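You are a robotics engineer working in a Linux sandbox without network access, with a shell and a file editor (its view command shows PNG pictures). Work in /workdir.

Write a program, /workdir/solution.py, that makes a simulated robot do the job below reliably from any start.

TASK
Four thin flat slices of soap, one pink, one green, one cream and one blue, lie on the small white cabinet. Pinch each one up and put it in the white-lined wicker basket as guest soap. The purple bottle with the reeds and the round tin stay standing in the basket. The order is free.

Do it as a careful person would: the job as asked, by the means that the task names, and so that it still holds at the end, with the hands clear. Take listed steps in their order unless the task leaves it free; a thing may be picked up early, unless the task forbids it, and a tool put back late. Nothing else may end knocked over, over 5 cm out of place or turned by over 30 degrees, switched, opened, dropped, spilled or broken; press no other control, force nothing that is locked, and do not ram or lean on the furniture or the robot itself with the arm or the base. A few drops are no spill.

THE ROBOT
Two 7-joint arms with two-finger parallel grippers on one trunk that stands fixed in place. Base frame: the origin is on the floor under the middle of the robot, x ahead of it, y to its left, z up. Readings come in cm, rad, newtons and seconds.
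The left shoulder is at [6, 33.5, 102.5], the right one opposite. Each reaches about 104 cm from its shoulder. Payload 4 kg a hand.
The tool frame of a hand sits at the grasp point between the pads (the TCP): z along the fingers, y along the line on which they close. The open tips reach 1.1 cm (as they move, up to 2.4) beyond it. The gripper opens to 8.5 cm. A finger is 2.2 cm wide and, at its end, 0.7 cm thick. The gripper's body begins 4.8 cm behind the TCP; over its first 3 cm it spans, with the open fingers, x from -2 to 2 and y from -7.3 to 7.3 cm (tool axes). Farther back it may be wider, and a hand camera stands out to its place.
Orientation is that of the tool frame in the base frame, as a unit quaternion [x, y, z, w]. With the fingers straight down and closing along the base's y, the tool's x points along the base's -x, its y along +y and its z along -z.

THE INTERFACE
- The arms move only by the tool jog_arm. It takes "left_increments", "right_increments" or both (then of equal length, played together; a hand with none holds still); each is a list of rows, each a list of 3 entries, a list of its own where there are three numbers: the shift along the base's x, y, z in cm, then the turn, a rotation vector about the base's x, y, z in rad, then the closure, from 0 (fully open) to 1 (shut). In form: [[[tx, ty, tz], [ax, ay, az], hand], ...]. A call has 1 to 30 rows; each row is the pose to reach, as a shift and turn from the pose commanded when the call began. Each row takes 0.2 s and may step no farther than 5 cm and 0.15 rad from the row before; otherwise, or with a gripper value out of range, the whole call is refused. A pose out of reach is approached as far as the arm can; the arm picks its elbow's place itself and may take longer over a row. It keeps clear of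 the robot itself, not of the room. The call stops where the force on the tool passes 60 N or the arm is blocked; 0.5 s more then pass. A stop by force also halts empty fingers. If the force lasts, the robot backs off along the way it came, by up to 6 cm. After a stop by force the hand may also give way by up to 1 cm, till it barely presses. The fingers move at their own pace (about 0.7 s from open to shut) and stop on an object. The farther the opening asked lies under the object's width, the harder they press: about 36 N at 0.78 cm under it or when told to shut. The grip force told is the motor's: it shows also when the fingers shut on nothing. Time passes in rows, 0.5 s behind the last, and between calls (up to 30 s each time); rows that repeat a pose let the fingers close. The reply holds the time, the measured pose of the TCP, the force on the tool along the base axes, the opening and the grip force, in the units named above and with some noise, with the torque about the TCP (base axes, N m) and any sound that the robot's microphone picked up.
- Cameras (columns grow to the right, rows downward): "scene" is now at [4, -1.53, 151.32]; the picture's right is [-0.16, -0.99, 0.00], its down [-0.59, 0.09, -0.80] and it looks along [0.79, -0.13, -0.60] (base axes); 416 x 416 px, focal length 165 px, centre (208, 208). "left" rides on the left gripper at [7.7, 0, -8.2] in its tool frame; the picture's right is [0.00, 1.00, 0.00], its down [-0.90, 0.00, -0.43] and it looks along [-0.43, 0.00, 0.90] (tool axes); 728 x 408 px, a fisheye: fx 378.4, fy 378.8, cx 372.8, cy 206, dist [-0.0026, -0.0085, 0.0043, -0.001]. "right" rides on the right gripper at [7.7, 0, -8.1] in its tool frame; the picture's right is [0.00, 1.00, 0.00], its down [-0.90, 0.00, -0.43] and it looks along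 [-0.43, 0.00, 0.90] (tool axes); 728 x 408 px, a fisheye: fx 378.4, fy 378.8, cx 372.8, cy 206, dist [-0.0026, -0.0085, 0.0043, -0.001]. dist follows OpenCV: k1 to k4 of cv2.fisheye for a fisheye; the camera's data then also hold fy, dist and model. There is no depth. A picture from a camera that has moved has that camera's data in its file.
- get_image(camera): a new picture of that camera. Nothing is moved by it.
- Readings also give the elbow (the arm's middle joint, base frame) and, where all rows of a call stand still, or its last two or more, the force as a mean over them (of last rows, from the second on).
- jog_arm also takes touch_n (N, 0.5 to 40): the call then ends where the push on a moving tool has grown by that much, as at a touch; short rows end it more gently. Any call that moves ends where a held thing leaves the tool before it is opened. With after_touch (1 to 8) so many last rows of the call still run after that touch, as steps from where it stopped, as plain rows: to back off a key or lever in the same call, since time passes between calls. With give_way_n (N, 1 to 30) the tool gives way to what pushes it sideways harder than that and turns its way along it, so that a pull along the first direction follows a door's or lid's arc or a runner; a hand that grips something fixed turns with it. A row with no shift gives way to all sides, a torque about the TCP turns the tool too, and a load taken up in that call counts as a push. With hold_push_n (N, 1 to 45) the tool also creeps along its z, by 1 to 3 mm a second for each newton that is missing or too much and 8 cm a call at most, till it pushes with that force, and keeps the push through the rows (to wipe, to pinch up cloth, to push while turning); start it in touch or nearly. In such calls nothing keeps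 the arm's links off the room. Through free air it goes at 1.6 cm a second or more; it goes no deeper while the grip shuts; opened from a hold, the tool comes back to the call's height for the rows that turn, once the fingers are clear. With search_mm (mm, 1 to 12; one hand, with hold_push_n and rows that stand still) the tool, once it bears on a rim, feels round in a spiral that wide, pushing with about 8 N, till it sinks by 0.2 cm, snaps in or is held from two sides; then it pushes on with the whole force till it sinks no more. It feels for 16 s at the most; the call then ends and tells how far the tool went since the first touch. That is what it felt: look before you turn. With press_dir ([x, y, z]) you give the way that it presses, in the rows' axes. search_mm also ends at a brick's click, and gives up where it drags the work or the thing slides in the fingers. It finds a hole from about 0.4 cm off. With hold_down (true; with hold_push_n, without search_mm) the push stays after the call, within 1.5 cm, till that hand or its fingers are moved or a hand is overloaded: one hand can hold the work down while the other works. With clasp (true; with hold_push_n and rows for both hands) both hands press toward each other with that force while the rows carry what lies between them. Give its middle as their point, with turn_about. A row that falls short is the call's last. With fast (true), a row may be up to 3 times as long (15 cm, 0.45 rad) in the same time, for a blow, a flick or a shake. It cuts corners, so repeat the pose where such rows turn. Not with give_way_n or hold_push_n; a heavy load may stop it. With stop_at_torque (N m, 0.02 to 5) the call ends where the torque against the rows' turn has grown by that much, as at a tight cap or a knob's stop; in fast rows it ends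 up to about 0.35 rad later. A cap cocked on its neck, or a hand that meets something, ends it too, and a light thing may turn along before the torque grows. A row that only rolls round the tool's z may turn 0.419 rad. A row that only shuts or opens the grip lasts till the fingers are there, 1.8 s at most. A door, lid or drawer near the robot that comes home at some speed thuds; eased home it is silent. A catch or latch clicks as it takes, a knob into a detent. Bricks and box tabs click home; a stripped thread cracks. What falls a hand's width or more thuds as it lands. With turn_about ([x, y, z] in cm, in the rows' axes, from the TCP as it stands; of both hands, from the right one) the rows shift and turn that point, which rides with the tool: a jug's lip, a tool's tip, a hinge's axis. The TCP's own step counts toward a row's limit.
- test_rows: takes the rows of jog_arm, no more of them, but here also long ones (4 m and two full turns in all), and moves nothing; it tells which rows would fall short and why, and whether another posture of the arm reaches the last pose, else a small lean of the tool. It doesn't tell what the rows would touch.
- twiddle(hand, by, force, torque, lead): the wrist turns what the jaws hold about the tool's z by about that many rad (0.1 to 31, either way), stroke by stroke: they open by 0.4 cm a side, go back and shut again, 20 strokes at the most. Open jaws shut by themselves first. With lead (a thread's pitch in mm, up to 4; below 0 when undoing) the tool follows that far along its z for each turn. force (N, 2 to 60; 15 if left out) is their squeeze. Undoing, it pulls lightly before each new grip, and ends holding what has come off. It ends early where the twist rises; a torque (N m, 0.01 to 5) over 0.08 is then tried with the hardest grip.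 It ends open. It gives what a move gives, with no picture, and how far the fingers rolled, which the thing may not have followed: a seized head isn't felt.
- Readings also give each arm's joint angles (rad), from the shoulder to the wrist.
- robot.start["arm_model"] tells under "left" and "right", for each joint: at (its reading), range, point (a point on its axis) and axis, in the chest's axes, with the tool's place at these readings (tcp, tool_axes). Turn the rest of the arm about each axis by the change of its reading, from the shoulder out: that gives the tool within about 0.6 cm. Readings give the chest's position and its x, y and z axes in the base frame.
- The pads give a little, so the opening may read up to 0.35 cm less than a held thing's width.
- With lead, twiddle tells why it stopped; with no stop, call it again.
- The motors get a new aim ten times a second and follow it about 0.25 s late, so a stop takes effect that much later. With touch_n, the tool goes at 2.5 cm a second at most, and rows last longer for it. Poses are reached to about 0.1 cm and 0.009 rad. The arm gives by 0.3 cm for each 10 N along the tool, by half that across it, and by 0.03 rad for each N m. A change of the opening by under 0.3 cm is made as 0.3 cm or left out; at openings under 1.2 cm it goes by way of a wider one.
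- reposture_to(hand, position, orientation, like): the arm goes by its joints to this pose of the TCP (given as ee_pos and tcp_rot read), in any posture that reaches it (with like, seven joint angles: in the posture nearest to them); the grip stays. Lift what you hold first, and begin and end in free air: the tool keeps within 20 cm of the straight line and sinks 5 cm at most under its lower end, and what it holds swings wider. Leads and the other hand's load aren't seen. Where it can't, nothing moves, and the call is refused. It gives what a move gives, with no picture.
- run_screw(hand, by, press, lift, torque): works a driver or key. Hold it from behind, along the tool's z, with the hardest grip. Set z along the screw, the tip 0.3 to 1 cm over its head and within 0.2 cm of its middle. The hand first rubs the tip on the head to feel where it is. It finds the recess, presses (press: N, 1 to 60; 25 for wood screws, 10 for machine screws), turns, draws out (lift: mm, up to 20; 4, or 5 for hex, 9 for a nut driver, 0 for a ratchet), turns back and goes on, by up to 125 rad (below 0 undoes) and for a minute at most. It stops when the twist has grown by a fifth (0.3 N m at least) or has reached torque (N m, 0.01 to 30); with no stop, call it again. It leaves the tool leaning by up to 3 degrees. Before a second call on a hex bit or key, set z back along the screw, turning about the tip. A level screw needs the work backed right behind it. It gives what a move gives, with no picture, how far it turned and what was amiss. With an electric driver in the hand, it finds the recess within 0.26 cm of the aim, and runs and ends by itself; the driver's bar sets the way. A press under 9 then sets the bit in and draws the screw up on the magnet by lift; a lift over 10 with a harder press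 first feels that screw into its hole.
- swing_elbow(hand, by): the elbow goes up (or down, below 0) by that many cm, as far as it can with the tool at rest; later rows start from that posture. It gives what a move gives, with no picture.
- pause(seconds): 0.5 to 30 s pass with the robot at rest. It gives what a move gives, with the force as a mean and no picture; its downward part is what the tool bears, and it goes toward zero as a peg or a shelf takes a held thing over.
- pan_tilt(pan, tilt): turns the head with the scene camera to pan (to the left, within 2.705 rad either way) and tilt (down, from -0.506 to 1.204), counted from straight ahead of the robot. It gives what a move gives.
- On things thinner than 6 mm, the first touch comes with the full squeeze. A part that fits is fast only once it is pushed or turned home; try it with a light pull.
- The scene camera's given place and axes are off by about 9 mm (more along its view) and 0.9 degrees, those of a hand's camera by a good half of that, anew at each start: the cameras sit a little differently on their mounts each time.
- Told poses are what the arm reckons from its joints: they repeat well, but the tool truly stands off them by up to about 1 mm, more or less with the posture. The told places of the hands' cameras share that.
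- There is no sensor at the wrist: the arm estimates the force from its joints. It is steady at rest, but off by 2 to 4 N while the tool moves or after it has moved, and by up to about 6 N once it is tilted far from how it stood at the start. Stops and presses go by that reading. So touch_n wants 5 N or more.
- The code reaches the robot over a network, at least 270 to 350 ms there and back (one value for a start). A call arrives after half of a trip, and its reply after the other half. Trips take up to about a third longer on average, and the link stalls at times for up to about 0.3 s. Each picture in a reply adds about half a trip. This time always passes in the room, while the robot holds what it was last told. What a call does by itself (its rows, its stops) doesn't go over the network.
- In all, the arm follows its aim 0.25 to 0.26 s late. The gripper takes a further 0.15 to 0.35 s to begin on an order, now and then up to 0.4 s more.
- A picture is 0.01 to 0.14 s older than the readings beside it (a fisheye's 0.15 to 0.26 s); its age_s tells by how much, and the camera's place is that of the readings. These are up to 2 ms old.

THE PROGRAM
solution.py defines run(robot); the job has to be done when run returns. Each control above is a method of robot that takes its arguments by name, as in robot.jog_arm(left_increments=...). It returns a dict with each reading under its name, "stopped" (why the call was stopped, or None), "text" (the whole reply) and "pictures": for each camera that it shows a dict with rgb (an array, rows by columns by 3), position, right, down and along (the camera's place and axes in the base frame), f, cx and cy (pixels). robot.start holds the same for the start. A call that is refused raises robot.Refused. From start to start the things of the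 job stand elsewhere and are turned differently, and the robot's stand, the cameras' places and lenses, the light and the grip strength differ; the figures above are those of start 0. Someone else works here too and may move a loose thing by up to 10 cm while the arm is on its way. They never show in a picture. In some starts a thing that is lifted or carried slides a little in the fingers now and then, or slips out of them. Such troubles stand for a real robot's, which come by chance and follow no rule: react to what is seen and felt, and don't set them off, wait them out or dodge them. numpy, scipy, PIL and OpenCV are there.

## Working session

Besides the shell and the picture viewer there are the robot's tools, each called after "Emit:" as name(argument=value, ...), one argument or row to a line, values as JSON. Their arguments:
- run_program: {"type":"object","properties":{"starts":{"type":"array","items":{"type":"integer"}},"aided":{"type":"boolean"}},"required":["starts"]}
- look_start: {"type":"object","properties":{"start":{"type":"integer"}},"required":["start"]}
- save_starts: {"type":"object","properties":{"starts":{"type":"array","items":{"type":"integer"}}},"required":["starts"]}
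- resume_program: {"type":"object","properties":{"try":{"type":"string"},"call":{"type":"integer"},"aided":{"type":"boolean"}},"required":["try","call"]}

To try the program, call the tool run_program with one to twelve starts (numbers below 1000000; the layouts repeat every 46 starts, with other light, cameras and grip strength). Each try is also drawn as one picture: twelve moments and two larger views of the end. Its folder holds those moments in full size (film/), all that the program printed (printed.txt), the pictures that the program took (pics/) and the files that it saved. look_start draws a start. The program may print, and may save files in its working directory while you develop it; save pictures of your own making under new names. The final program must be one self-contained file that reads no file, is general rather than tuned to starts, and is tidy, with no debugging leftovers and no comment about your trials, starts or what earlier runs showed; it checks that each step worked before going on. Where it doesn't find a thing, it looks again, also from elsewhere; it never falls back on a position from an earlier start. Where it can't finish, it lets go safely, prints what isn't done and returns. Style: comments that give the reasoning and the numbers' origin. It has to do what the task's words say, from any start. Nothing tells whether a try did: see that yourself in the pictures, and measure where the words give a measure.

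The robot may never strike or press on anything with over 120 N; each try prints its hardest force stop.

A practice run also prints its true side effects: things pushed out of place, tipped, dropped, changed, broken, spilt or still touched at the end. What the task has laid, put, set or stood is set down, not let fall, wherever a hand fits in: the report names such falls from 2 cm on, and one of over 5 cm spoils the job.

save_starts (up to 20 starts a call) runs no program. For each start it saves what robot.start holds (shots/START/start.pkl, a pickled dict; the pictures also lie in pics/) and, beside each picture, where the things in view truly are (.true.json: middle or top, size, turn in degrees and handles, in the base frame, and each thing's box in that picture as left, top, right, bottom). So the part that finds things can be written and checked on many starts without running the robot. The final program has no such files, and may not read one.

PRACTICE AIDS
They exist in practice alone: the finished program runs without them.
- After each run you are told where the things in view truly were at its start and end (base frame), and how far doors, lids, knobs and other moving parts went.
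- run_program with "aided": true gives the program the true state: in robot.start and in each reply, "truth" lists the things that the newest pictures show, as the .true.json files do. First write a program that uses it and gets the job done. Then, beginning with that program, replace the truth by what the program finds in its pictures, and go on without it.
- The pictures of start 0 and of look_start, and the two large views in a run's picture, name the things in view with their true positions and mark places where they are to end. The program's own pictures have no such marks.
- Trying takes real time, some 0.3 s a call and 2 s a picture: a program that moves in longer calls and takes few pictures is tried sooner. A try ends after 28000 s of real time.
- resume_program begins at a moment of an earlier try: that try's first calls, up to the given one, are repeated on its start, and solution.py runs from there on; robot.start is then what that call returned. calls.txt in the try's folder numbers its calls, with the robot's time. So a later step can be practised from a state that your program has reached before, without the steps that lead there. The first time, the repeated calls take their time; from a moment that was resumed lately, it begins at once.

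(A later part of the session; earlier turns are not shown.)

```bash
cd /workdir/dev && cat src/40_view.py src/50_find.py
```

```text
# --------------------------------------------------------------------------- pictures

def edges(spacing, *lines):
    """Pairs of near points (m, 2, 3) along polylines: a place on an edge and its direction."""
    pairs = []
    for line in lines:
        points = polyline(line, spacing)
        middles = (points[1:] + points[:-1]) / 2
        pairs.append(np.stack([middles, middles + 0.05 * unit(np.diff(points, axis=0))], 1))
    return np.vstack(pairs)


def put_edges(pairs, spots):
    points = put(pairs.reshape(-1, 3), spots)
    return points.reshape(points.shape[:-2] + pairs.shape)


class View:
    """A picture with its camera. Colours are logarithmic (lightness, redness, yellowness),
    so that their differences hardly depend on the exposure or on the colour cast."""

    def __init__(self, picture, gap=None):
        self.picture, self.gap = picture, gap
        self.mount(np.zeros(6))
        red, green, blue = np.moveaxis(np.log(picture["rgb"].astype(np.float32) + 12), -1, 0)
        self.colours = np.dstack([(red + green + blue) / 3, red - green, (red + green) / 2 - blue])
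        self.blurred = {}

    def mount(self, error):
        """Correct the told camera by its mount's error: a shift and a turn in its own axes."""
        told = np.stack([self.picture[key] for key in ("right", "down", "along")], 1)
        turn = Rotation.from_rotvec(error[3:]).as_matrix()
        self.eye, self.axes = self.picture["position"] + told @ error[:3], told @ turn
        self.uncovered = np.ones(self.picture["rgb"].shape[:2], np.float32)
        if self.gap is not None:
            hand = hand_points(round(float(np.clip(self.gap, 0.1, OPEN)), 1))
            tip = hand[:, 2].max()
            for side, front, back in ((-1, 0, 3.8), (1, 0, 3.8), (-1, 3.5, 7), (1, 3.5, 7)):
                part = hand[(side * hand[:, 1] > 0) & (abs(2 * (tip - hand[:, 2]) - front - back)
                                                       <= back - front + 0.01)]
                pixels = self.lens(((part - CAMERA_AT) @ CAMERA_AXES - error[:3]) @ turn)
                cv2.fillConvexPoly(self.uncovered, cv2.convexHull(pixels.astype(np.int32)), 0)
        self.uncovered = cv2.erode(self.uncovered, np.ones((9, 9)), borderValue=0)

    def lens(self, rays):
        """Pixels of directions given in the camera's axes."""
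        picture = self.picture
        if "dist" in picture:
            sideways = np.hypot(rays[..., 0], rays[..., 1]) + 1e-9
            angle = np.minimum(np.arctan2(sideways, rays[..., 2]), 1.5)
            scale = angle * np.polyval([*picture["dist"][::-1], 1], angle ** 2) / sideways
        else:
            scale = 1 / np.maximum(rays[..., 2], 1e-3)
        focal = (picture["f"], picture.get("fy", picture["f"]))
        return rays[..., :2] * scale[..., None] * focal + (picture["cx"] - 0.5, picture["cy"] - 0.5)

    def pixels(self, points):
        return self.lens((points - self.eye) @ self.axes)

    def mask(self, points):
        """1 where a convex solid through the points lies in the picture, else 0."""
        hull = cv2.convexHull(np.round(self.pixels(points)).astype(np.int32))
        return cv2.fillConvexPoly(np.zeros_like(self.uncovered), hull, 1)

    @staticmethod
    def read(image, pixels):
        rows = np.clip(pixels, -99, 9999).reshape(-1, pixels.shape[-2], 2).astype(np.float32)
        values = cv2.remap(image, rows, None, cv2.INTER_LINEAR, borderMode=cv2.BORDER_REPLICATE)
        return values.reshape(pixels.shape[:-1] + image.shape[2:])

    def shows(self, pixels):
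        """1 in the picture, 0 outside it and behind the hand's own fingers."""
        return self.read(self.uncovered, pixels)

    def colour(self, pixels, blur=1.0):
        if blur not in self.blurred:
            self.blurred[blur] = cv2.GaussianBlur(self.colours, (0, 0), blur)
        return self.read(self.blurred[blur], pixels)

    def across(self, pairs, blur=1.0):
        """The step in colour across edges given as pairs of pixels (..., m, 2, 2)."""
        normal = 1.2 * blur * unit(pairs[..., 1, :] - pairs[..., 0, :])[..., ::-1] * (1, -1)
        return (self.colour(pairs[..., 0, :] + normal, blur)
                - self.colour(pairs[..., 0, :] - normal, blur))

    def edge(self, pairs, blur=1.2, step=0.08):
        """0 to 1 for a sharp step across edges. Smooth shading, whose step grows with the
        blur, gives 0. It saturates, so that one harsh edge cannot outweigh many faint ones."""
        fine, coarse = (length(self.across(pairs, size) * (1, 2, 2)) for size in (blur, 2 * blur))
        return np.tanh(over(2 * fine - coarse) / step)


def find_mount(views):
    """The error of a hand camera's mount, from the outline of its own open fingers."""
    turn = np.radians(np.arange(5, 76, 14))
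    finger = edges(0.2, [(1.09, 4.91, 0.3), (1.09, 4.91, 0.85)],      # the pad's outer side,
                   [(1.09, 4.8, 0.92), (1.09, 4.35, 0.92)],           # its rounded end,
                   [(0.9, 4.25, 1.2), (-0.7, 4.25, 1.2)],
                   [(-1.04, 4.25, 0.6), (-1.04, 4.25, -2.2)],         # its far side,
                   [(0.75, 5.56, -2.4), (0.75, 5.56, -1.2)],          # the finger's back
                   np.c_[np.full(6, 1.19), 5.03 + 0.58 * np.cos(turn), 0.58 * np.sin(turn) - 3.22])
    reverse = np.stack([finger[:, 0], 2 * finger[:, 0] - finger[:, 1]], 1)
    rays = (np.vstack([reverse, finger * (1, -1, 1)]).reshape(-1, 3) - CAMERA_AT) @ CAMERA_AXES
    usual = np.array([0.3, 0.3, 0.55, 0.0055, 0.0055, 0.0055])   # the stated spread of the mounts

    def cost(errors, blur):
        seen = (rays - errors[:, None, :3]) @ Rotation.from_rotvec(errors[:, 3:]).as_matrix()
        pairs = views[0].lens(seen).reshape(len(errors), -1, 2, 2)
        darker = [np.tanh(view.across(pairs, blur)[..., 0] / 0.6).mean(1) for view in views]
        return 0.002 * ((errors / usual) ** 2).sum(1) - np.mean(darker, 0)

    error = np.zeros(6)
    for blur, wide in ((4.0, (3.5, 3.5, 3.5, 0, 0, 0)), (2.0, (0.8, 0.8, 0.8, 2, 2, 2)),
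                       (1.0, (0.4, 0.4, 0.3, 2, 2, 2))):
        error, _ = evolve(lambda errors: cost(errors, blur), error - usual * wide,
                            error + usual * wide, error[None], draws=1500, rounds=30)
    return error


# --------------------------------------------------------------------------- finding things

def rounded(half, corner, z):
    """48 points round a level rectangle with round corners, and their outward normals."""
    square = polyline([(1, -1), (1, 1), (-1, 1), (-1, -1), (1, -1)], 2 / 12 + 1e-9)[:-1] * half
    core = np.clip(square, corner - np.array(half), np.array(half) - corner)
    normals = unit(square - core)
    return np.c_[core + corner * normals, np.full(48, z)], np.c_[normals, np.zeros(48)]


def wicker_match(view, spots):
    """How well a picture shows a brown band with white above and below it at basket spots."""
    pixels = []
    for half, height in (((7.8, 9.3), 1.3), ((8.0, 9.5), 3.4),      # wicker
                         ((8.9, 10.4), 7.0), ((8.6, 10.1), -0.3)):  # lining, cabinet
        points, normals = rounded(half, 1.5, TOP_Z + height)
        placed = put(points[::2], spots)
        pixels.append(view.pixels(placed))
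    facing = over((unit(view.eye - placed) * put(normals[::2], spots * (0, 0, 1))).sum(-1))
    low, high, lining, cabinet = (view.colour(row) for row in pixels)
    # Wicker is about 0.6 darker and 0.6 yellower than white; the wooden floor only 0.2 yellower.
    darker = lining[..., 0] - (low + high)[..., 0] / 2
    yellower = (low + high)[..., 2] / 2 - np.maximum(lining[..., 2], cabinet[..., 2])
    brown = np.clip(np.minimum(yellower, 2 * darker), 0, 0.5) - abs(lining - cabinet)[..., 2] / 2
    return (np.prod([view.shows(row) for row in pixels], 0) * facing * (brown - 0.05)).sum(-1)


def best_places(cost, candidates, wide, count, **effort):
    """Refine the best few candidates that lie apart: a list of (values, cost), best first."""
    costs = np.concatenate([cost(candidates[i:i + 500]) for i in range(0, len(candidates), 500)])
    found = []
    for _ in range(count):
        best = candidates[costs.argmin()]
        costs[length(candidates[:, :2] - best[:2]) < 1.5 * wide[0]] = np.inf
        found.append(evolve(cost, best - wide, best + wide, best[None], **effort))
    return sorted(found, key=lambda pair: pair[1])


def find_basket(views):
    """The basket's spot to about a centimetre, searched for all over the reach; or None."""
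    spots = grid(np.arange(0, 110, 2.0), np.arange(-110, 110, 3.0), np.linspace(-0.6, 0.6, 5))
    spots = spots[abs(length(spots[:, :2]) - 80) < 35]
    spots[:, 2] += np.arctan2(spots[:, 1], spots[:, 0])   # its long side faces the robot, roughly
    spot, cost = best_places(lambda spots: -sum(over(wicker_match(view, spots)) for view in views),
                             spots, (3, 4, 0.25), 4, draws=200, rounds=8)[0]
    return spot, -cost


def basket_cover(view, basket):
    """Mask of the picture that the basket covers."""
    return view.mask(put(np.vstack([rounded((7.8, 9.3), 1.5, TOP_Z)[0],
                                    rounded((8.9, 10.4), 2.5, RIM_Z - 0.3)[0]]), basket))


def basket_hollow(view, basket):
    """Mask of the picture that shows the basket's inside."""
    return view.mask(put(rounded((8.2, 9.7), 2.0, RIM_Z - 0.2)[0], basket))


def rim_match(views, spots):
    """How well the pictures show the outline of the basket's rolled rim at nearby spots."""
    middle, outward = rounded((8.45, 10.15), 2.25, RIM_Z - 0.55)
    along, match, seen = np.cross(UP, outward), 0.0, 4.0
    for view in views:
        grazed = unit(np.cross(along, np.r_[local(view.eye, spots[0]), view.eye[2]] - middle))
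        grazed *= 0.55 * np.sign((grazed * (UP + 0.15 * outward)).sum(1, keepdims=True))
        outline = np.stack([middle + grazed, middle + grazed + 0.05 * along], 1)
        pairs = view.pixels(put_edges(outline, spots))
        visible = view.shows(pairs[:, :, 0])
        match, seen = match + (visible * view.edge(pairs)).sum(1), seen + visible.sum(1)
    return match / seen


def fit_basket(views, spot):
    """The basket's spot to about 2 mm, from its rim and its wicker together."""
    wide = np.array([1.0, 1.0, 0.1])
    return evolve(lambda spots: -rim_match(views, spots)
                    - sum(wicker_match(view, spots) for view in views) / len(views),
                    spot - wide, spot + wide, spot[None], draws=500, rounds=8)[0]


def find_top(views, basket):
    """The spot of the cabinet's top, which is lighter than all around it; and the match."""
    corners = np.array([(1, 1, 0), (1, -1, 0), (-1, -1, 0), (-1, 1, 0), (1, 1, 0)])
    outline = edges(2.0, corners * (*TOP_HALF, 0) + TOP_Z * UP)
    masks = [view.uncovered * (1 - basket_cover(view, basket)) for view in views]

    def cost(spots, blur):
        total = 0.0
        for view, mask in zip(views, masks):
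            pairs = view.pixels(put_edges(outline, spots))
            lighter = np.tanh(view.across(pairs, blur)[..., 0] / -0.1)
            total -= (view.read(mask, pairs[:, :, 0]) * lighter).mean(1) / len(views)
        return total

    shifts = grid(np.arange(-4, 4.1, 0.8), np.arange(-12, 12.1, 0.8), np.arange(-0.5, 0.51, 0.04))
    spots = put(shifts, basket) + (0, 0, basket[2])
    spot = best_places(lambda spots: cost(spots, 3.0), spots, (1, 1, 0.05), 3, draws=100, rounds=4)[0][0]
    wide = np.array([0.5, 0.5, 0.03])
    spot, best = evolve(lambda spots: cost(spots, 1.5), spot - wide, spot + wide, draws=100, rounds=5)
    return spot, -best


def find_bottle(views, basket):
    """The purple bottle's spot in the basket, from the hue step at its sides; and the match."""
    heights = FLOOR_Z + np.array([1.0, 2.5, 4.0, 5.5, 8.0, 9.0, 10.3])
    radii = np.array([2.1, 2.1, 2.1, 2.1, 1.2, 1.2, 1.55])[:, None]

    def cost(places):
        axis, total = put(heights[:, None] * UP, np.c_[places, 0 * places[:, 0]]), 0.0
        for view in views:
            sideways = unit(np.cross(UP, view.eye - axis))
            for side in (-1, 1):
                inner, outer = (view.pixels(axis + side * (radii + by) * sideways)
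                                for by in (-0.3, 0.3))
                # Against white the bottle is 0.07 redder and 0.14 less yellow.
                purple = (view.colour(inner, 2.5) - view.colour(outer, 2.5)) @ (0, 1, -0.5)
                total -= (view.shows(inner) * np.clip(purple / 0.14, -1, 1)).mean(1)
        return total / (2 * len(views))

    places = put(grid(np.arange(-6, 6.1, 0.5), np.arange(-7.5, 7.6, 0.5), (0,)), basket)[:, :2]
    place, best = best_places(cost, places, np.array([0.5, 0.5]), 1, draws=50, rounds=3)[0]
    return np.r_[place, 0.0], -best


def tin_match(views, masks, spots, blur):
    """How well the pictures show the two round edges of the tin at spots."""
    turn = np.linspace(0, 2 * np.pi, 20, endpoint=False)[:, None] + (0, 0.01)
    outward = np.tile(np.stack([np.cos(turn), 0 * turn, np.sin(turn)], -1), (2, 1, 1))
    face = np.repeat([(0, -1, 0), (0, 1, 0)], 20, 0)
    rims = put_edges(4.2 * outward + 1.35 * face[:, None] + TIN_Z * UP, spots)
    normals = put(np.vstack([outward[:, 0], face]), spots * (0, 0, 1)).reshape(len(spots), 2, -1, 3)
    match = seen = 0.0
    for view, mask in zip(views, masks):
        pairs = view.pixels(rims)
        facing = (normals * (view.eye - rims[:, None, :, 0])).sum(-1).max(1) > 0
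        visible = facing * view.read(mask, pairs[:, :, 0])
        match += (visible * view.edge(pairs, blur)).sum(1)
        seen += visible.sum(1) + 3
    return match / seen


def find_tin(views, basket, bottle):
    """The spot of the tin, searched for all over the basket's floor; and the match."""
    masks = [view.uncovered * basket_hollow(view, basket) for view in views]
    spots = put(grid(np.arange(-6.3, 6.4, 0.7), np.arange(-7.7, 7.8, 0.7),
                     np.arange(-0.5, 0.5, 0.05) * np.pi), basket) + (0, 0, basket[2])
    corners = put(grid((-4, 0, 4), (-1, 1), (0,)), spots)
    spots = spots[(off_rectangle(corners, basket, BASKET_INSIDE).max(1) < 0)
                  & (length(corners[..., :2] - bottle[:2]).min(1) > BOTTLE_RADIUS)]
    wide = np.array([0.7, 0.7, 0.15])
    rough = best_places(lambda spots: -tin_match(views, masks, spots, 2.5), spots, wide, 3,
                        draws=50, rounds=3)
    spot, best = min((evolve(lambda spots: -tin_match(views, masks, spots, 1.2), spot - wide / 2,
                               spot + wide / 2, spot[None], draws=100, rounds=4)
                      for spot, _ in rough), key=lambda found: found[1])
    return spot, -best


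class Ground:
    """A view, with where it shows the top or the basket's floor, and their hue in it."""

    def __init__(self, view, room):
        self.view = view
        turn = np.linspace(0, 2 * np.pi, 24)
        ring = np.c_[np.cos(turn), np.sin(turn), 0 * turn]
        tin = [TIN_RADIUS * ring[:, [0, 2, 1]] + (0, y, TIN_Z) for y in (-TIN_HALF, TIN_HALF)]
        bottle = [BOTTLE_RADIUS * ring + z * UP for z in (FLOOR_Z, REEDS_Z)]
        flower = [FLOWER_RADIUS * ring + (FLOWER_Z + z) * UP for z in (-FLOWER_HALF, FLOWER_HALF)]
        free = view.uncovered
        for solid, spot in ((tin, room.tin), (bottle, room.bottle), (flower, room.bottle)):
            free = free * (1 - view.mask(put(np.vstack(solid), spot)))
        self.top = free * (1 - basket_cover(view, room.basket))
        self.floor = free * basket_hollow(view, room.basket)
        share = grid(np.linspace(-0.95, 0.95, 20), np.linspace(-0.95, 0.95, 38), (1,))
        samples = [np.zeros((1, 3))]
        for mask, points in ((self.top, put(share * (*TOP_HALF, TOP_Z), room.top)),
                             (self.floor, put(share[::3] * (*BASKET_INSIDE, FLOOR_Z), room.basket))):
            pixels = view.pixels(points)
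            samples.append(view.colour(pixels)[view.read(mask, pixels) > 0.5])
        self.white = np.median(np.vstack(samples), 0)

    def shows(self, pixels, inside):
        return np.where(inside[:, None], self.view.read(self.floor, pixels),
                        self.view.read(self.top, pixels))

    def hues(self, pixels):
        """0 to 1 for each of COLOURS. Even in glare, pink is 0.07 redder than the white, green
        0.12 less red, and blue 0.07 less red and 0.09 less yellow; cream may be all but white."""
        _, red, yellow = np.moveaxis(self.view.colour(pixels, 2.4) - self.white, -1, 0)
        pink, green = red - 0.6 * abs(yellow), np.minimum(yellow, 0) - red
        blue = np.minimum(-0.7 * yellow, -1.5 * red)
        cream = np.minimum(0.065 - np.max([pink, green, blue, -yellow], 0), 0.35 - yellow)
        return np.clip((np.stack([pink, green, cream, blue], -1) - 0.015) / 0.035, 0, 1)


def slice_match(grounds, room, spots, tolerance):
    """How well pictures show a slice of each colour at spots (n, 4): (n, 4) values, 0 to 1.
    That is the share of its outline that is an edge, times the share of its face in that hue."""
    core = SLICE / 2 - 0.3   # the edges are rounded by 0.3 cm
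    line = edges(0.8, np.array([(1, 1, 0), (1, -1, 0), (-1, -1, 0), (-1, 1, 0), (1, 1, 0)]) * core)
    line = put_edges(line, spots[:, :3]) + (spots[:, 3] + SLICE[2] / 2)[:, None, None, None] * UP
    face = put(grid((-1.3, 0, 1.3), (-0.7, 0.7), (SLICE[2],)), spots[:, :3]) + spots[:, 3, None, None] * UP
    inside = off_rectangle(spots, room.basket, BASKET_INSIDE) < 0
    matches = []
    for ground in grounds:
        view = ground.view
        grazed = unit(np.cross(view.eye - line[:, :, 0], line[:, :, 1] - line[:, :, 0]))
        bulge = 0.3 * grazed + np.sign(grazed[..., 2:]) * core[2] * UP
        pairs, pixels = view.pixels(line + bulge[:, :, None]), view.pixels(face)
        blur = tolerance * view.picture["f"] / length(view.eye - face.mean((0, 1)))
        visible = ground.shows(pairs[:, :, 0], inside)
        edge = view.edge(pairs, 0.6 * max(2, round(blur / 0.6)), 0.05)
        outline = (visible * edge).sum(1) / (visible.sum(1) + 3)
        # Soap is plain: a pattern, which has edges everywhere, is no slice.
        grain = abs(view.colour(pixels, 1.2) - view.colour(pixels, 2.4))[..., 0]
        visible = ground.shows(pixels, inside)
        weight = visible * np.clip(2 - grain / 0.02, 0, 1) / (visible.sum(1, keepdims=True) + 0.5)
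        matches.append(outline[:, None] * (weight[..., None] * ground.hues(pixels)).sum(1))
    possible = ((abs(off_rectangle(face, room.basket, BASKET_HALF) + 0.25).min(1) > 0.4)
                & (np.minimum(room.off_tin(face), room.off_bottle(face)).min(1) > -0.5)
                & (off_rectangle(spots, room.top, TOP_HALF) < 0))
    return possible[:, None] * np.sort(matches, 0)[-2:].mean(0)   # glare may spoil the others


def find_slices(views, room, colours, near=None):
    """The best spot and its match for each colour: all over the top and in the basket, or
    within 2 cm of a place."""
    grounds = [Ground(view, room) for view in views]
    half, middle = (TOP_HALF, room.top) if near is None else ((2, 2), near[:3])
    spots = put(grid(*(np.arange(-size, size + 0.1, 0.5) for size in half),
                     np.arange(10) * np.pi / 10), middle)

    def match(spots, tolerance):
        return slice_match(grounds, room, room.settle(spots, but=colours), tolerance)

    rough = np.vstack([match(part, 0.2) for part in np.array_split(spots, len(spots) // 800)])
    found, wide = {}, np.array([0.5, 0.5, 0.3])
    for colour in colours:
        column, fits = COLOURS.index(colour), []
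        for _ in range(4):
            seed = spots[rough[:, column].argmax()]
            rough[(length(spots[:, :2] - seed[:2]) < 1) & (abs(wrap(spots[:, 2] - seed[2], np.pi)) < 0.5), column] = -1
            fits.append(evolve(lambda spots: -match(spots, 0.08)[:, column], seed - wide,
                               seed + wide, seed[None], draws=150, rounds=4))
        spot, cost = min(fits, key=lambda fit: fit[1])
        found[colour] = room.settle(spot[None], but=colours)[0], -cost
    return found
```

```bash
cd /workdir/dev && cat truth_job.py; echo ------; cat data.py; echo ------; cat t.py; echo -----; cat simplan.py
```

```text
import pickle, time
np.set_printoptions(precision=2,suppress=True,linewidth=200)
LOG=open('log.txt','w')
def log(*a): print(*a,file=LOG,flush=True)
_jog=Arm.jog
def jog(s,poses,**k):
    t=s.reply['time_s']; r=_jog(s,poses,**k); m=s.pose-poses[-1]
    print(s.name,len(poses),'t',s.reply['time_s'],'to',poses[-1],'miss %.2f %.3f'%(length(m[:3]),length(m[3:])),np.array(s.reading('joint angles')),'model %.2f'%s.elbow_angle(poses[-1]),np.array(s.posture(poses[-1])[2:]),(m,s.reply['text'][:s.reply['text'].find('time_s')]) if (length(m[:3])>.3 or length(m[3:])>.03) and not k else '',file=JL,flush=True); return r
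Arm.jog=jog; JL=open('jog.txt','w')
class Job:
    def __init__(s,robot):
        s.robot=robot; s.room=Room(); s.arms=[Arm(robot,n) for n in('left','right')]; s.shots=[]; s.T={}; s.views={a:[] for a in s.arms}; s.mount={a:np.zeros(6) for a in s.arms}
        s.note(robot.start)
        for a in s.arms: s.keep(a,'start',robot.start)
    def note(s,r):
        so=[o for o in r['truth'] if o['name']=='soap end']
        if len(so)==4:
            for c,o in zip(COLOURS,so): s.T[c]=o
        elif so:
            from itertools import combinations
            cs=min(combinations(COLOURS,len(so)),key=lambda cs:sum(min(3,length(np.array(s.T[c]['centre'])-o['centre'])) for c,o in zip(cs,so)))
            for c,o in zip(cs,so): s.T[c]=o
        for o in r['truth']:
            k={'wicker basket':'basket','patterned tin':'tin','reed diffuser bottle':'bottle'}.get(o['name'])
            if k and 'centre' in o: s.T[k]=o
    def keep(s,a,tag,r):
        s.shots.append(dict(cam=a.name,tag=tag,pic=dict(r['pictures'][a.name]),gap=a.gap,pose=a.pose,truth=dict(s.T),held=a.held))
        v=View(r['pictures'][a.name],a.gap); v.mount(s.mount[a]); s.views[a].append(v); return v
    def look(s,a,tag):
        r=s.robot.get_image(camera=a.name); s.note(r); return s.keep(a,tag,r)
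    def go(s,a,p): a.move(*plan_path(a,s.room,p))
    def park(s,a):
        if length(a.pose[:3]-a.rest[:3])>3: s.go(a,a.rest)
    def sp(s,k): o=s.T[k]; return np.array([*o['centre'][:2],np.radians(o['yaw'])])
    def sync(s,but=None):
        for c in COLOURS:
            if c!=but: s.room.slices[c]=np.r_[s.sp(c),s.T[c]['centre'][2]-.5]
    def survey(s):
        room=s.room
        b,sc=find_basket([View(s.robot.start['pictures']['scene'])]+sum(s.views.values(),[])); log('coarse',b,sc)
        for a,o in zip(s.arms,s.arms[::-1]):
            az=b[2]/2+a.side*.4; d=np.array([np.cos(az),np.sin(az),0])
            a.rest=np.r_[a.shoulder+33*d+8*UP,-.5*np.cross(UP,d)[:2],az+a.side*np.pi]; w,e=a.posture(a.rest)[:2]; o.keep_off=polyline([a.rest[:3],w,e],10)
        for a in s.arms:
            eye,*tg=put([(-28,a.side*20-4,112),(0,-20,79),(0,14,79)],b)
            p,c=plan_view(a,room,eye,np.array(tg)); log('view',p,c)
            s.park(s.arms[a is s.arms[0]]); s.go(a,p); s.look(a,'far')
            s.mount[a]=find_mount(s.views[a])
            for v in s.views[a]: v.mount(s.mount[a])
        V=sum(s.views.values(),[])
        b,sc=find_basket(V); log('basket',b,sc)
        room.basket=b; V=[V[1],V[3]]
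        for eye,*tg in [((-15,-17,103),(0,-20,79),(0,-2,82)),((-3,-16,110),(0,-20,79),(0,0,82)),((-15,15,103),(0,14,79),(0,-2,82)),((-2,13,110),(0,14,79),(0,-4,82)),((-3,4,112),(0,10,84),(0,-10,84))]:
            eye,*tg=put([eye,*tg],b)
            o=[(plan_view(a,room,eye,np.array(tg)),a) for a in s.arms]; (p,c),a=min(o,key=lambda x:x[0][1]+.05*length(x[1].shoulder-eye)); log('view',a.name,p,c)
            s.park(s.arms[a is s.arms[0]]); s.go(a,p); V.append(s.look(a,'survey'))
        room.basket=fit_basket(V,b); room.top,m1=find_top(V,room.basket); room.bottle,m2=find_bottle(V,room.basket); room.tin,m3=find_tin(V[2:],room.basket,room.bottle)
        log('top',room.top,m1,m2,m3,*[getattr(room,k)-s.sp(k) for k in('basket','bottle','tin') if k in s.T])
    def run(s):
        room=s.room; s.survey(); s.sync()
        for k in range(14):
            todo=[c for c in COLOURS if not room.in_basket(c) and room.slices[c][3]>70]
            if not todo: break
            lay={a:SetDown(a,room,SLICE_POINTS+(0,0,2.05),2.6).cost for a in s.arms}
            taker=min(lay,key=lay.get); relay={a:lay[a]>lay[taker]+2.0 for a in s.arms}
            P=[Pinch(a,room,c,room.slices[c]) for a in s.arms for c in todo]
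            p=min(P,key=lambda p:p.cost+min(lay[p.arm],lay[taker]+2.0))
            log('== t',p.arm.reply['time_s'],p.colour,p.arm.name,'q',p.quarter,'cost %.2f'%p.cost,np.degrees(p.pose[3:]),'lay',np.array(list(lay.values())),'relay',relay[p.arm])
            try: s.handle(p,taker if relay[p.arm] else None)
            except Trouble as e:
                a=p.arm; log('TROUBLE',e,a.reply['text'][:200] if a.reply['stopped'] else '',a.reading('joint angles'),a.gap); a.held=None; a.grip(p.opening); s.look(a,'lost'); s.sync(); log(s.T[p.colour])
        for a in s.arms: s.park(a)
    def handle(s,p,taker):
        a,c,room=p.arm,p.colour,s.room
        s.park(s.arms[a is s.arms[0]])
        old=dict(s.T); a.opening=p.opening; s.go(a,p.hover); s.look(a,'hover '+c); s.sync()
        for k in old:
            if length(np.array(old[k]['centre'])-s.T[k]['centre'])>.3: log('MOVED',k,old[k],s.T[k])
        if length(room.slices[c][:2]-p.spot[:2])>.3: return
        a.move(shifted(p.pose,1.0*UP),shifted(p.pose,.6*UP),step=1.0)
        t=a.feel_down(1.2); log(' touch',t,a.pose-p.pose,a.reading('contact_force'),a.reading('joint angles'))
        a.move(shifted(a.pose,(tip_reach(p.width)-tip_reach(p.opening)+.08)*UP)); log(' up',a.pose-p.pose,a.reading('contact_force'))
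        s.look(a,'down '+c)
        a.grip(p.width-.8); s.look(a,'grip '+c); log(' grip',a.gap,a.reading('gripper_force'),a.pose-p.pose,a.reading('contact_force'),s.T[c]['centre'],s.T[c]['yaw'],s.T[c]['tilt'],p.spot)
        ax=axes_of(a.pose); yaw=np.arctan2(-ax[0,1],ax[1,1])+p.quarter%2*np.pi/2
        held=(put(SLICE_POINTS,np.r_[p.spot[:2],yaw])+(TOP_Z+.5)*UP-a.pose[:3])@ax; held[:,1]-=held[:,1].mean()
        a.held=held; del room.slices[c]
        a.move(shifted(a.pose,1.2*UP),p.hover,step=1.0); s.look(a,'lifted '+c); s.inhand(a,c)
        if a.gap<p.width-.5: raise Trouble('empty')
        d=plan_relay(a,taker,room,c,p.width) if taker else SetDown(a,room,held,p.width)
        log(' set cost %.2f'%d.cost,np.array(local(d.spot,room.basket)),d.spot,np.degrees(d.pose[3:]))
        s.go(a,d.hover); s.look(a,'over '+c); s.inhand(a,c)
        a.move(shifted(d.pose,1.2*UP),step=1.0)
        t=a.feel_down(2.4); log(' touch',t,a.pose-d.pose,a.reading('contact_force'),a.reading('joint angles'))
        a.move(shifted(a.pose,.08*UP)); a.held=None; a.grip(d.opening)
        a.move(d.hover,step=1.0); s.look(a,'after '+c); s.sync()
        log(' laid',s.T[c]['centre'],s.T[c]['yaw'],s.T[c]['tilt'],'basket',s.T['basket']['centre'],s.T['basket']['yaw'],'tin',s.T['tin']['centre'],s.T['tin']['yaw'])
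        if not taker:
            eye,*tg=put([(0,6.5,104),(4,4,80),(-4,4,80)],room.basket); s.go(a,plan_view(a,room,eye,np.array(tg))[0]); s.look(a,'check '+c)
    def inhand(s,a,c): log(' inhand',(np.array(s.T[c]['centre'])-a.pose[:3])@axes_of(a.pose),'model',a.held.mean(0),'tilt',s.T[c]['tilt'],'gap',a.gap)
def run(robot):
    j=Job(robot)
    try: j.run()
    finally: pickle.dump(j.shots,open('shots.pkl','wb'))
------
import pickle,os,glob,numpy as np,cv2
from lib import *
np.set_printoptions(precision=2,suppress=True,linewidth=190)
def sp(T,k): o=T[k]; return np.array([*o['centre'][:2],np.radians(o['yaw'])])
def load(d):
    d=d if d.startswith('/') else '/workdir/runs/'+d
    S=pickle.load(open(d+'/shots.pkl','rb'))
    for s in S: s['v']=View(s['pic'],s['gap'])
    f=d+'/mount.pkl'
    if not os.path.exists(f):
        pickle.dump({c:find_mount([s['v'] for s in S if s['cam']==c and s['gap']>8.3][:4]) for c in('left','right')},open(f,'wb'))
    M=pickle.load(open(f,'rb'))
    for s in S: s['v'].mount(M[s['cam']])
    return S
def rectv(v,spot,z,hx,hy,sc=20,img=None):
    U,V=np.meshgrid(np.arange(hy,-hy,-1/sc),np.arange(hx,-hx,-1/sc))
    P=put(np.stack([V,U,0*U+z],-1).reshape(-1,3),spot[:3]).reshape(U.shape+(3,))
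    return View.read(v.picture['rgb'] if img is None else img,v.pixels(P))
def tile(ims,cols,f='/workdir/pics/m.png',sc=1):
    h=max(i.shape[0] for i in ims); w=max(i.shape[1] for i in ims)
    W=np.zeros((h*((len(ims)+cols-1)//cols),w*cols,3),np.uint8)
    for k,i in enumerate(ims): W[h*(k//cols):h*(k//cols)+i.shape[0],w*(k%cols):w*(k%cols)+i.shape[1]]=i
    if sc!=1: W=cv2.resize(W,None,fx=sc,fy=sc,interpolation=cv2.INTER_AREA)
    cv2.imwrite(f,W[...,::-1])
def dots(im,px,col=(255,0,0),r=1):
    for p in px.reshape(-1,2): cv2.circle(im,(int(round(p[0]*16)),int(round(p[1]*16))),r*12,col,-1,cv2.LINE_AA,4)
    return im
def room_of(S,d=None):
    V=[s['v'] for s in S if s['tag'] in('far','survey')]; r=Room()
    f=f'/workdir/runs/{d}/room.pkl'
    if d and os.path.exists(f): r.__dict__.update(pickle.load(open(f,'rb'))); return r,V
    r.basket=fit_basket(V,find_basket(V)[0]); r.top=find_top(V,r.basket)[0]; r.bottle=find_bottle(V,r.basket)[0]; r.tin=find_tin(V,r.basket,r.bottle)[0]
    if d: pickle.dump(r.__dict__,open(f,'wb'))
    return r,V
def err(spot,T,c): e=spot[:3]-sp(T,c); return '%.2f/%.2f'%(length(e[:2]),abs(wrap(e[2],np.pi)))
------
from data import *
import time,sys,lib
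sm=lib.slice_match
def false(V,r,c,T):
    lib.slice_match=lambda g,r,s,t: sm(g,r,s,t)*(length(s[:,:2]-sp(T,c)[:2])>3.5)[:,None]
    x=find_slices(V,r,[c])[c]; lib.slice_match=sm; return '(%.2f)'%x[1]
for d in sys.argv[1:]:
    S=load(d); r,V=room_of(S,d); T=[s for s in S if s['tag']=='survey'][-1]['truth']
    t=time.time(); F=find_slices(V,r,COLOURS); print(d,'%.1fs'%(time.time()-t),*['%s %.2f %s |'%(c,F[c][1],err(F[c][0],T,c)) for c in COLOURS],*[false(V,r,c,T) for c in COLOURS])
    for s in S:
        if s['tag'].startswith('hover'):
            c=s['tag'].split()[1]; sp_,m=find_slices([s['v']],r,[c],sp(s['truth'],c))[c]; print('   h',c,'%.2f'%m,err(sp_,s['truth'],c),false([s['v']],r,c,s['truth']),end='')
        if s['tag'].startswith('check'):
            c=s['tag'].split()[1]; sp_,m=find_slices([s['v']],r,[c])[c]; r.slices[c]=sp_; print('   C',c,'%.2f'%m,err(sp_,s['truth'],c),'z %.1f'%(sp_[3]+.5-s['truth'][c]['centre'][2]),false([s['v']],r,c,s['truth']))
-----
import pickle,json,sys,time,numpy as np
from lib import *
np.set_printoptions(precision=2,suppress=True,linewidth=170)
class Fake:
    def __init__(s,n): s.start=pickle.load(open(f'/workdir/shots/{n}/start.pkl','rb'))
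def mkroom(n,b,top):
    r=Room(); t=json.load(open(f'/workdir/shots/{n}/pics/000_scene.true.json'))['things']
    r.top=np.array(top,float); r.basket=np.array([b[0],b[1],top[2]+.052]); f=np.array([b[0],b[1],top[2]])
    r.tin=np.r_[put([[-1,1.5,0]],f)[0,:2],top[2]-.21]; r.bottle=np.r_[put([[4,-4,0]],f)[0,:2],0]
    for c,o in zip(COLOURS,[o for o in t if o['name']=='soap end']): r.slices[c]=np.array([*o['centre'][:2],np.radians(o['yaw']),TOP_Z])
    return r
if __name__=='__main__':
  for n,b,top in [(0,(71.5,4.5),(73.65,-.3,0)),(2,(86.7,4.5),(85.5,-.3,0)),(5,(80.8,9.5),(79.5,4.7,0))]:
    rb=Fake(n); room=mkroom(n,b,top); arms=[Arm(rb,h) for h in('left','right')]
    print(n,[(a.pose,a.posture(a.pose)[2:],a.reading('joint angles')[5:]) for a in arms])
    for c in COLOURS:
        best=None
        for a in arms:
            t=time.time(); p=Pinch(a,room,c,room.slices[c]); t1=time.time()
            held=(put(SLICE_POINTS,p.spot[:3])+[0,0,TOP_Z+.5]-p.pose[:3])@axes_of(p.pose)
            s=SetDown(a,room,held,p.width)
            print(' ',c,a.name,'q',p.quarter,'cost %.2f'%p.cost,np.degrees(p.pose[3:]).round(),'| set %.2f clr %.2f'%(s.cost,s.clearance),np.array(local(s.spot,room.basket)),s.spot[3],np.degrees(s.pose[3:]).round(),'t %.1f %.1f'%(t1-t,time.time()-t1))
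            if best is None or s.cost<best.cost: best=s
        room.slices[c]=best.spot
```

```bash
cd /workdir && ls runs | tail -30 && ls runs/010_start2 && cat runs/010_start2/log.txt | cut -c1-220 | head -70
```

```text
002_start1
004_start0
005_start0
006_start0
007_start0
007_start2
008_start0
008_start1
008_start10
008_start2
008_start25
008_start28
008_start31
008_start5
008_start9
009_start0
009_start2
009_start5
010_start0
010_start2
010_start31
011_start12
calls.txt
film
film.png
jog.txt
log.txt
mount.pkl
pics
printed.txt
room.pkl
shots.pkl
solution.py
coarse [87.34  4.59  0.03] 2.4247763300183767
view [ 60.33  18.97 108.61  -0.45  -0.8    2.99] 3.316685148520459
view [ 67.12 -15.79 112.26   0.15  -0.39  -0.09] 4.75891906693349
basket [86.86  4.49  0.05] 3.3051930053532677
view right [ 80.39 -13.93 101.61   0.23  -0.32  -0.31] 3.050949015452701
view right [ 79.12 -14.   101.37   0.33  -0.4   -3.07] 2.5444327995957883
view left [70.98 17.86 94.49 -0.43 -0.8   3.16] 1.7011981998541137
view left [ 79.37  16.63 105.51  -0.28  -0.33   3.22] 1.9159680706469149
view left [ 78.32   7.61 107.65  -0.1   -0.39   3.2 ] 2.411651621121034
top [83.88 -0.48 -0.01] 0.5792838931083679 0.5226737857625192 0.7408434058093347 [ 0.32  0.01 -0.01] [-0.01  0.09  0.35] [-0.01 -0.02  0.02]
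== t 63.2 green left q 0 cost 0.15 [  0.13 -28.56 180.55] lay [0.61 8.98] relay False
 touch True [-0.01 -0.01 -0.06  0.   -0.    0.  ] [0.9, 1.6, 1.8] [0.771, 1.37, 0.625, 0.332, -0.307, 1.094, -0.674]
 up [ 0.01  0.02  0.09  0.   -0.    0.  ] [1.6, 2.0, 1.7]
 grip 2.6 37.9 [ 0.01  0.02  0.08  0.   -0.    0.  ] [1.6, 2.1, 1.7] [77.2, -12.7, 78.7] -179.0 0 [ 77.2  -12.7   -3.12  78.2 ]
 inhand [-0.55 -0.01  2.13] model [-0.6  -0.    2.14] tilt 0 gap 2.6
 set cost 0.83 [4.19 6.13] [90.96 10.82  1.56 78.7 ] [ -4.98 -31.45  88.07]
 inhand [-0.71 -0.06  2.2 ] model [-0.6  -0.    2.14] tilt 39 gap 2.6
 touch True [ 0.05 -0.03 -0.05 -0.   -0.   -0.01] [0.3, 1.4, 1.0] [0.332, 1.258, 0.197, 0.531, -0.138, 0.806, 1.358]
 laid [91.2, 10.4, 79.2] 95.0 0 basket [86.7, 4.5, 82.6] 3.0 tin [85.7, 6.0, 82.9] -12.0
== t 110.6 blue left q 2 cost 1.71 [-34.1  -10.27 279.12] lay [ 1.87 11.38] relay False
 touch False [-0.05  0.   -0.08 -0.    0.   -0.  ] [-0.2, 2.4, 5.6] [-0.019, 1.422, 0.127, 0.23, -0.744, 1.367, -1.588]
 up [-0.05  0.   -0.08 -0.    0.   -0.  ] [0.5, 2.2, 4.0]
 grip 2.64 37.9 [-0.05  0.02 -0.03 -0.   -0.    0.01] [-1.4, 1.1, 5.8] [84.4, 16.8, 78.7] 100.0 0 [84.2  16.7   1.57 78.2 ]
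 inhand [0.34 0.11 2.55] model [ 0.24 -0.    2.53] tilt 0 gap 2.64
 set cost 1.98 [4.24 5.77] [91.02 10.46 -1.49 79.7 ] [ -7.35 -31.42 272.04]
 inhand [0.37 0.11 2.52] model [ 0.24 -0.    2.53] tilt 37 gap 2.64
 touch True [ 0.02  0.02 -0.06 -0.    0.    0.  ] [0.6, 1.8, 0.3] [0.372, 1.239, 0.443, 0.572, -0.503, 0.824, -1.705]
 laid [91.1, 10.7, 80.2] 110.0 0 basket [86.7, 4.5, 82.6] 3.0 tin [85.7, 6.0, 82.9] -12.0
== t 49.5 pink right q 1 cost 2.05 [  12.32  -38.88 -162.52] lay [ 5.03 15.97] relay True
 touch True [ 0.   -0.05 -0.01  0.01  0.   -0.  ] [-0.4, -2.1, 0.5] [-0.045, 1.199, -0.447, 0.929, 0.529, 0.386, -0.098]
 up [-0.02 -0.07  0.26  0.01  0.   -0.  ] [0.8, -2.6, -1.3]
 grip 4.2 32.5 [ 0.01 -0.02  0.29  0.    0.   -0.  ] [1.2, -2.2, 0.0] [91.5, -18.4, 78.7] 117.0 0 [ 91.4  -18.2    2.04  78.2 ]
 inhand [-0.33 -0.02  2.44] model [-0.45  0.    2.4 ] tilt 0 gap 4.2
 set cost 0.07 [-11.17 -18.28] [ 76.62 -14.22  -0.6   78.2 ] [  33.88  -22.68 -124.2 ]
 inhand [-0.43  0.06  2.36] model [-0.45  0.    2.4 ] tilt 1 gap 4.2
 touch True [-0.01 -0.02 -0.06 -0.01 -0.01  0.  ] [0.3, -3.2, 0.5] [-0.412, 1.237, -0.976, 1.285, 0.59, 0.499, 0.651]
 laid [76.6, -14.3, 78.7] 152.0 0 basket [86.7, 4.5, 82.6] 3.0 tin [85.7, 6.0, 82.9] -12.0
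== t 173.8 pink left q 0 cost 0.10 [-11.25 -20.9  151.96] lay [ 5.03 15.97] relay False
 touch False [ 0.04 -0.02 -0.06 -0.   -0.01 -0.  ] [-2.3, 3.0, 4.8] [0.585, 1.337, -0.147, 0.347, 0.211, 1.044, -0.166]
 up [ 0.04 -0.02 -0.06 -0.   -0.01 -0.  ] [-1.4, 2.3, 3.4]
 grip 2.6 38.2 [ 0.09  0.03  0.05 -0.   -0.01 -0.  ] [1.9, 2.8, 4.0] [76.7, -14.2, 78.7] 152.0 0 [ 76.6  -14.3    2.65  78.2 ]
 inhand [-0.61 -0.04  2.16] model [-0.54 -0.    2.09] tilt 0 gap 2.6
 set cost 5.16 [4.24 5.95] [91.01 10.64 -1.44 80.7 ] [ -0.17 -37.05 275.9 ]
 inhand [-0.73  0.12  2.06] model [-0.54 -0.    2.09] tilt 46 gap 2.6
 touch True [ 0.1   0.06 -0.1  -0.01 -0.01 -0.  ] [1.8, 0.4, 3.0] [0.412, 1.18, 0.312, 0.726, -0.119, 0.632, -1.981]
 laid [91.8, 10.0, 81.2] -94.0 0 basket [86.7, 4.5, 82.6] 3.0 tin [85.7, 6.0, 82.9] -12.0
== t 224.2 cream right q 3 cost 2.15 [  42.56  -25.2  -118.85] lay [ 9.11 16.78] relay True
 touch False [-0.   -0.08 -0.1   0.01 -0.   -0.  ] [-2.6, -3.3, 6.1] [-0.171, 1.539, -1.208, 0.522, 0.496, 0.843, 1.084]
 up [-0.01 -0.08 -0.09  0.01 -0.   -0.  ] [-1.9, -3.1, 4.5]
 grip 4.12 31.3 [-0.   -0.08  0.05  0.01 -0.01 -0.  ] [-1.6, -3.2, 4.9] [89.4, -9.4, 78.7] -24.0 0 [89.1  -9.8  -0.23 78.2 ]
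 inhand [-0.55  0.02  2.26] model [-0.79 -0.    1.92] tilt 1 gap 4.12
 set cost 0.01 [-11.17 -18.28] [ 76.62 -14.22  -0.6   78.2 ] [  41.02  -28.97 -123.47]
 inhand [-0.5   0.09  2.35] model [-0.79 -0.    1.92] tilt 0 gap 4.12
 touch True [ 0.05  0.    0.01  0.   -0.01 -0.  ] [-1.2, -3.1, 1.8] [-0.51, 1.325, -1.045, 1.384, 0.576, 0.309, 0.778]
 laid [77.0, -13.8, 78.7] -30.0 0 basket [86.7, 4.5, 82.6] 3.0 tin [85.7, 6.0, 82.9] -12.0
== t 286.2 cream left q 2 cost 0.11 [-11.99 -21.   150.1 ] lay [ 9.11 16.78] relay False
 touch True [ 0.07  0.12 -0.06  0.   -0.    0.  ] [0.3, 1.2, 0.2] [0.527, 1.354, -0.456, 0.349, 0.524, 1.052, -0.185]
 up [ 0.06  0.06  0.11 -0.   -0.    0.  ] [0.3, 1.0, -0.6]
 grip 2.6 38.1 [ 0.06  0.06  0.11 -0.   -0.    0.  ] [0.0, 0.6, -1.0] [77.1, -13.6, 78.7] -29.0 0 [ 77.   -13.8   -0.52  78.2 ]
 inhand [-0.97 -0.23  7.06] model [-0.61  0.    2.13] tilt 0 gap 2.6
 set cost 8.98 [4.71 5.28] [91.51  9.98  1.5  81.7 ] [-12.75 -40.33  82.68]
 inhand [-0.72 -0.15  2.14] model [-0.61  0.    2.13] tilt 44 gap 2.6
 touch True [ 0.02 -0.05 -0.1  -0.   -0.   -0.  ] [0.3, 0.9, 2.1] [0.065, 1.19, -0.571, 0.86, 0.857, 0.503, 0.979]
 laid [92.3, 10.3, 82.2] -84.0 0 basket [86.7, 4.5, 82.6] 3.0 tin [85.7, 6.0, 82.9] -12.0
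```

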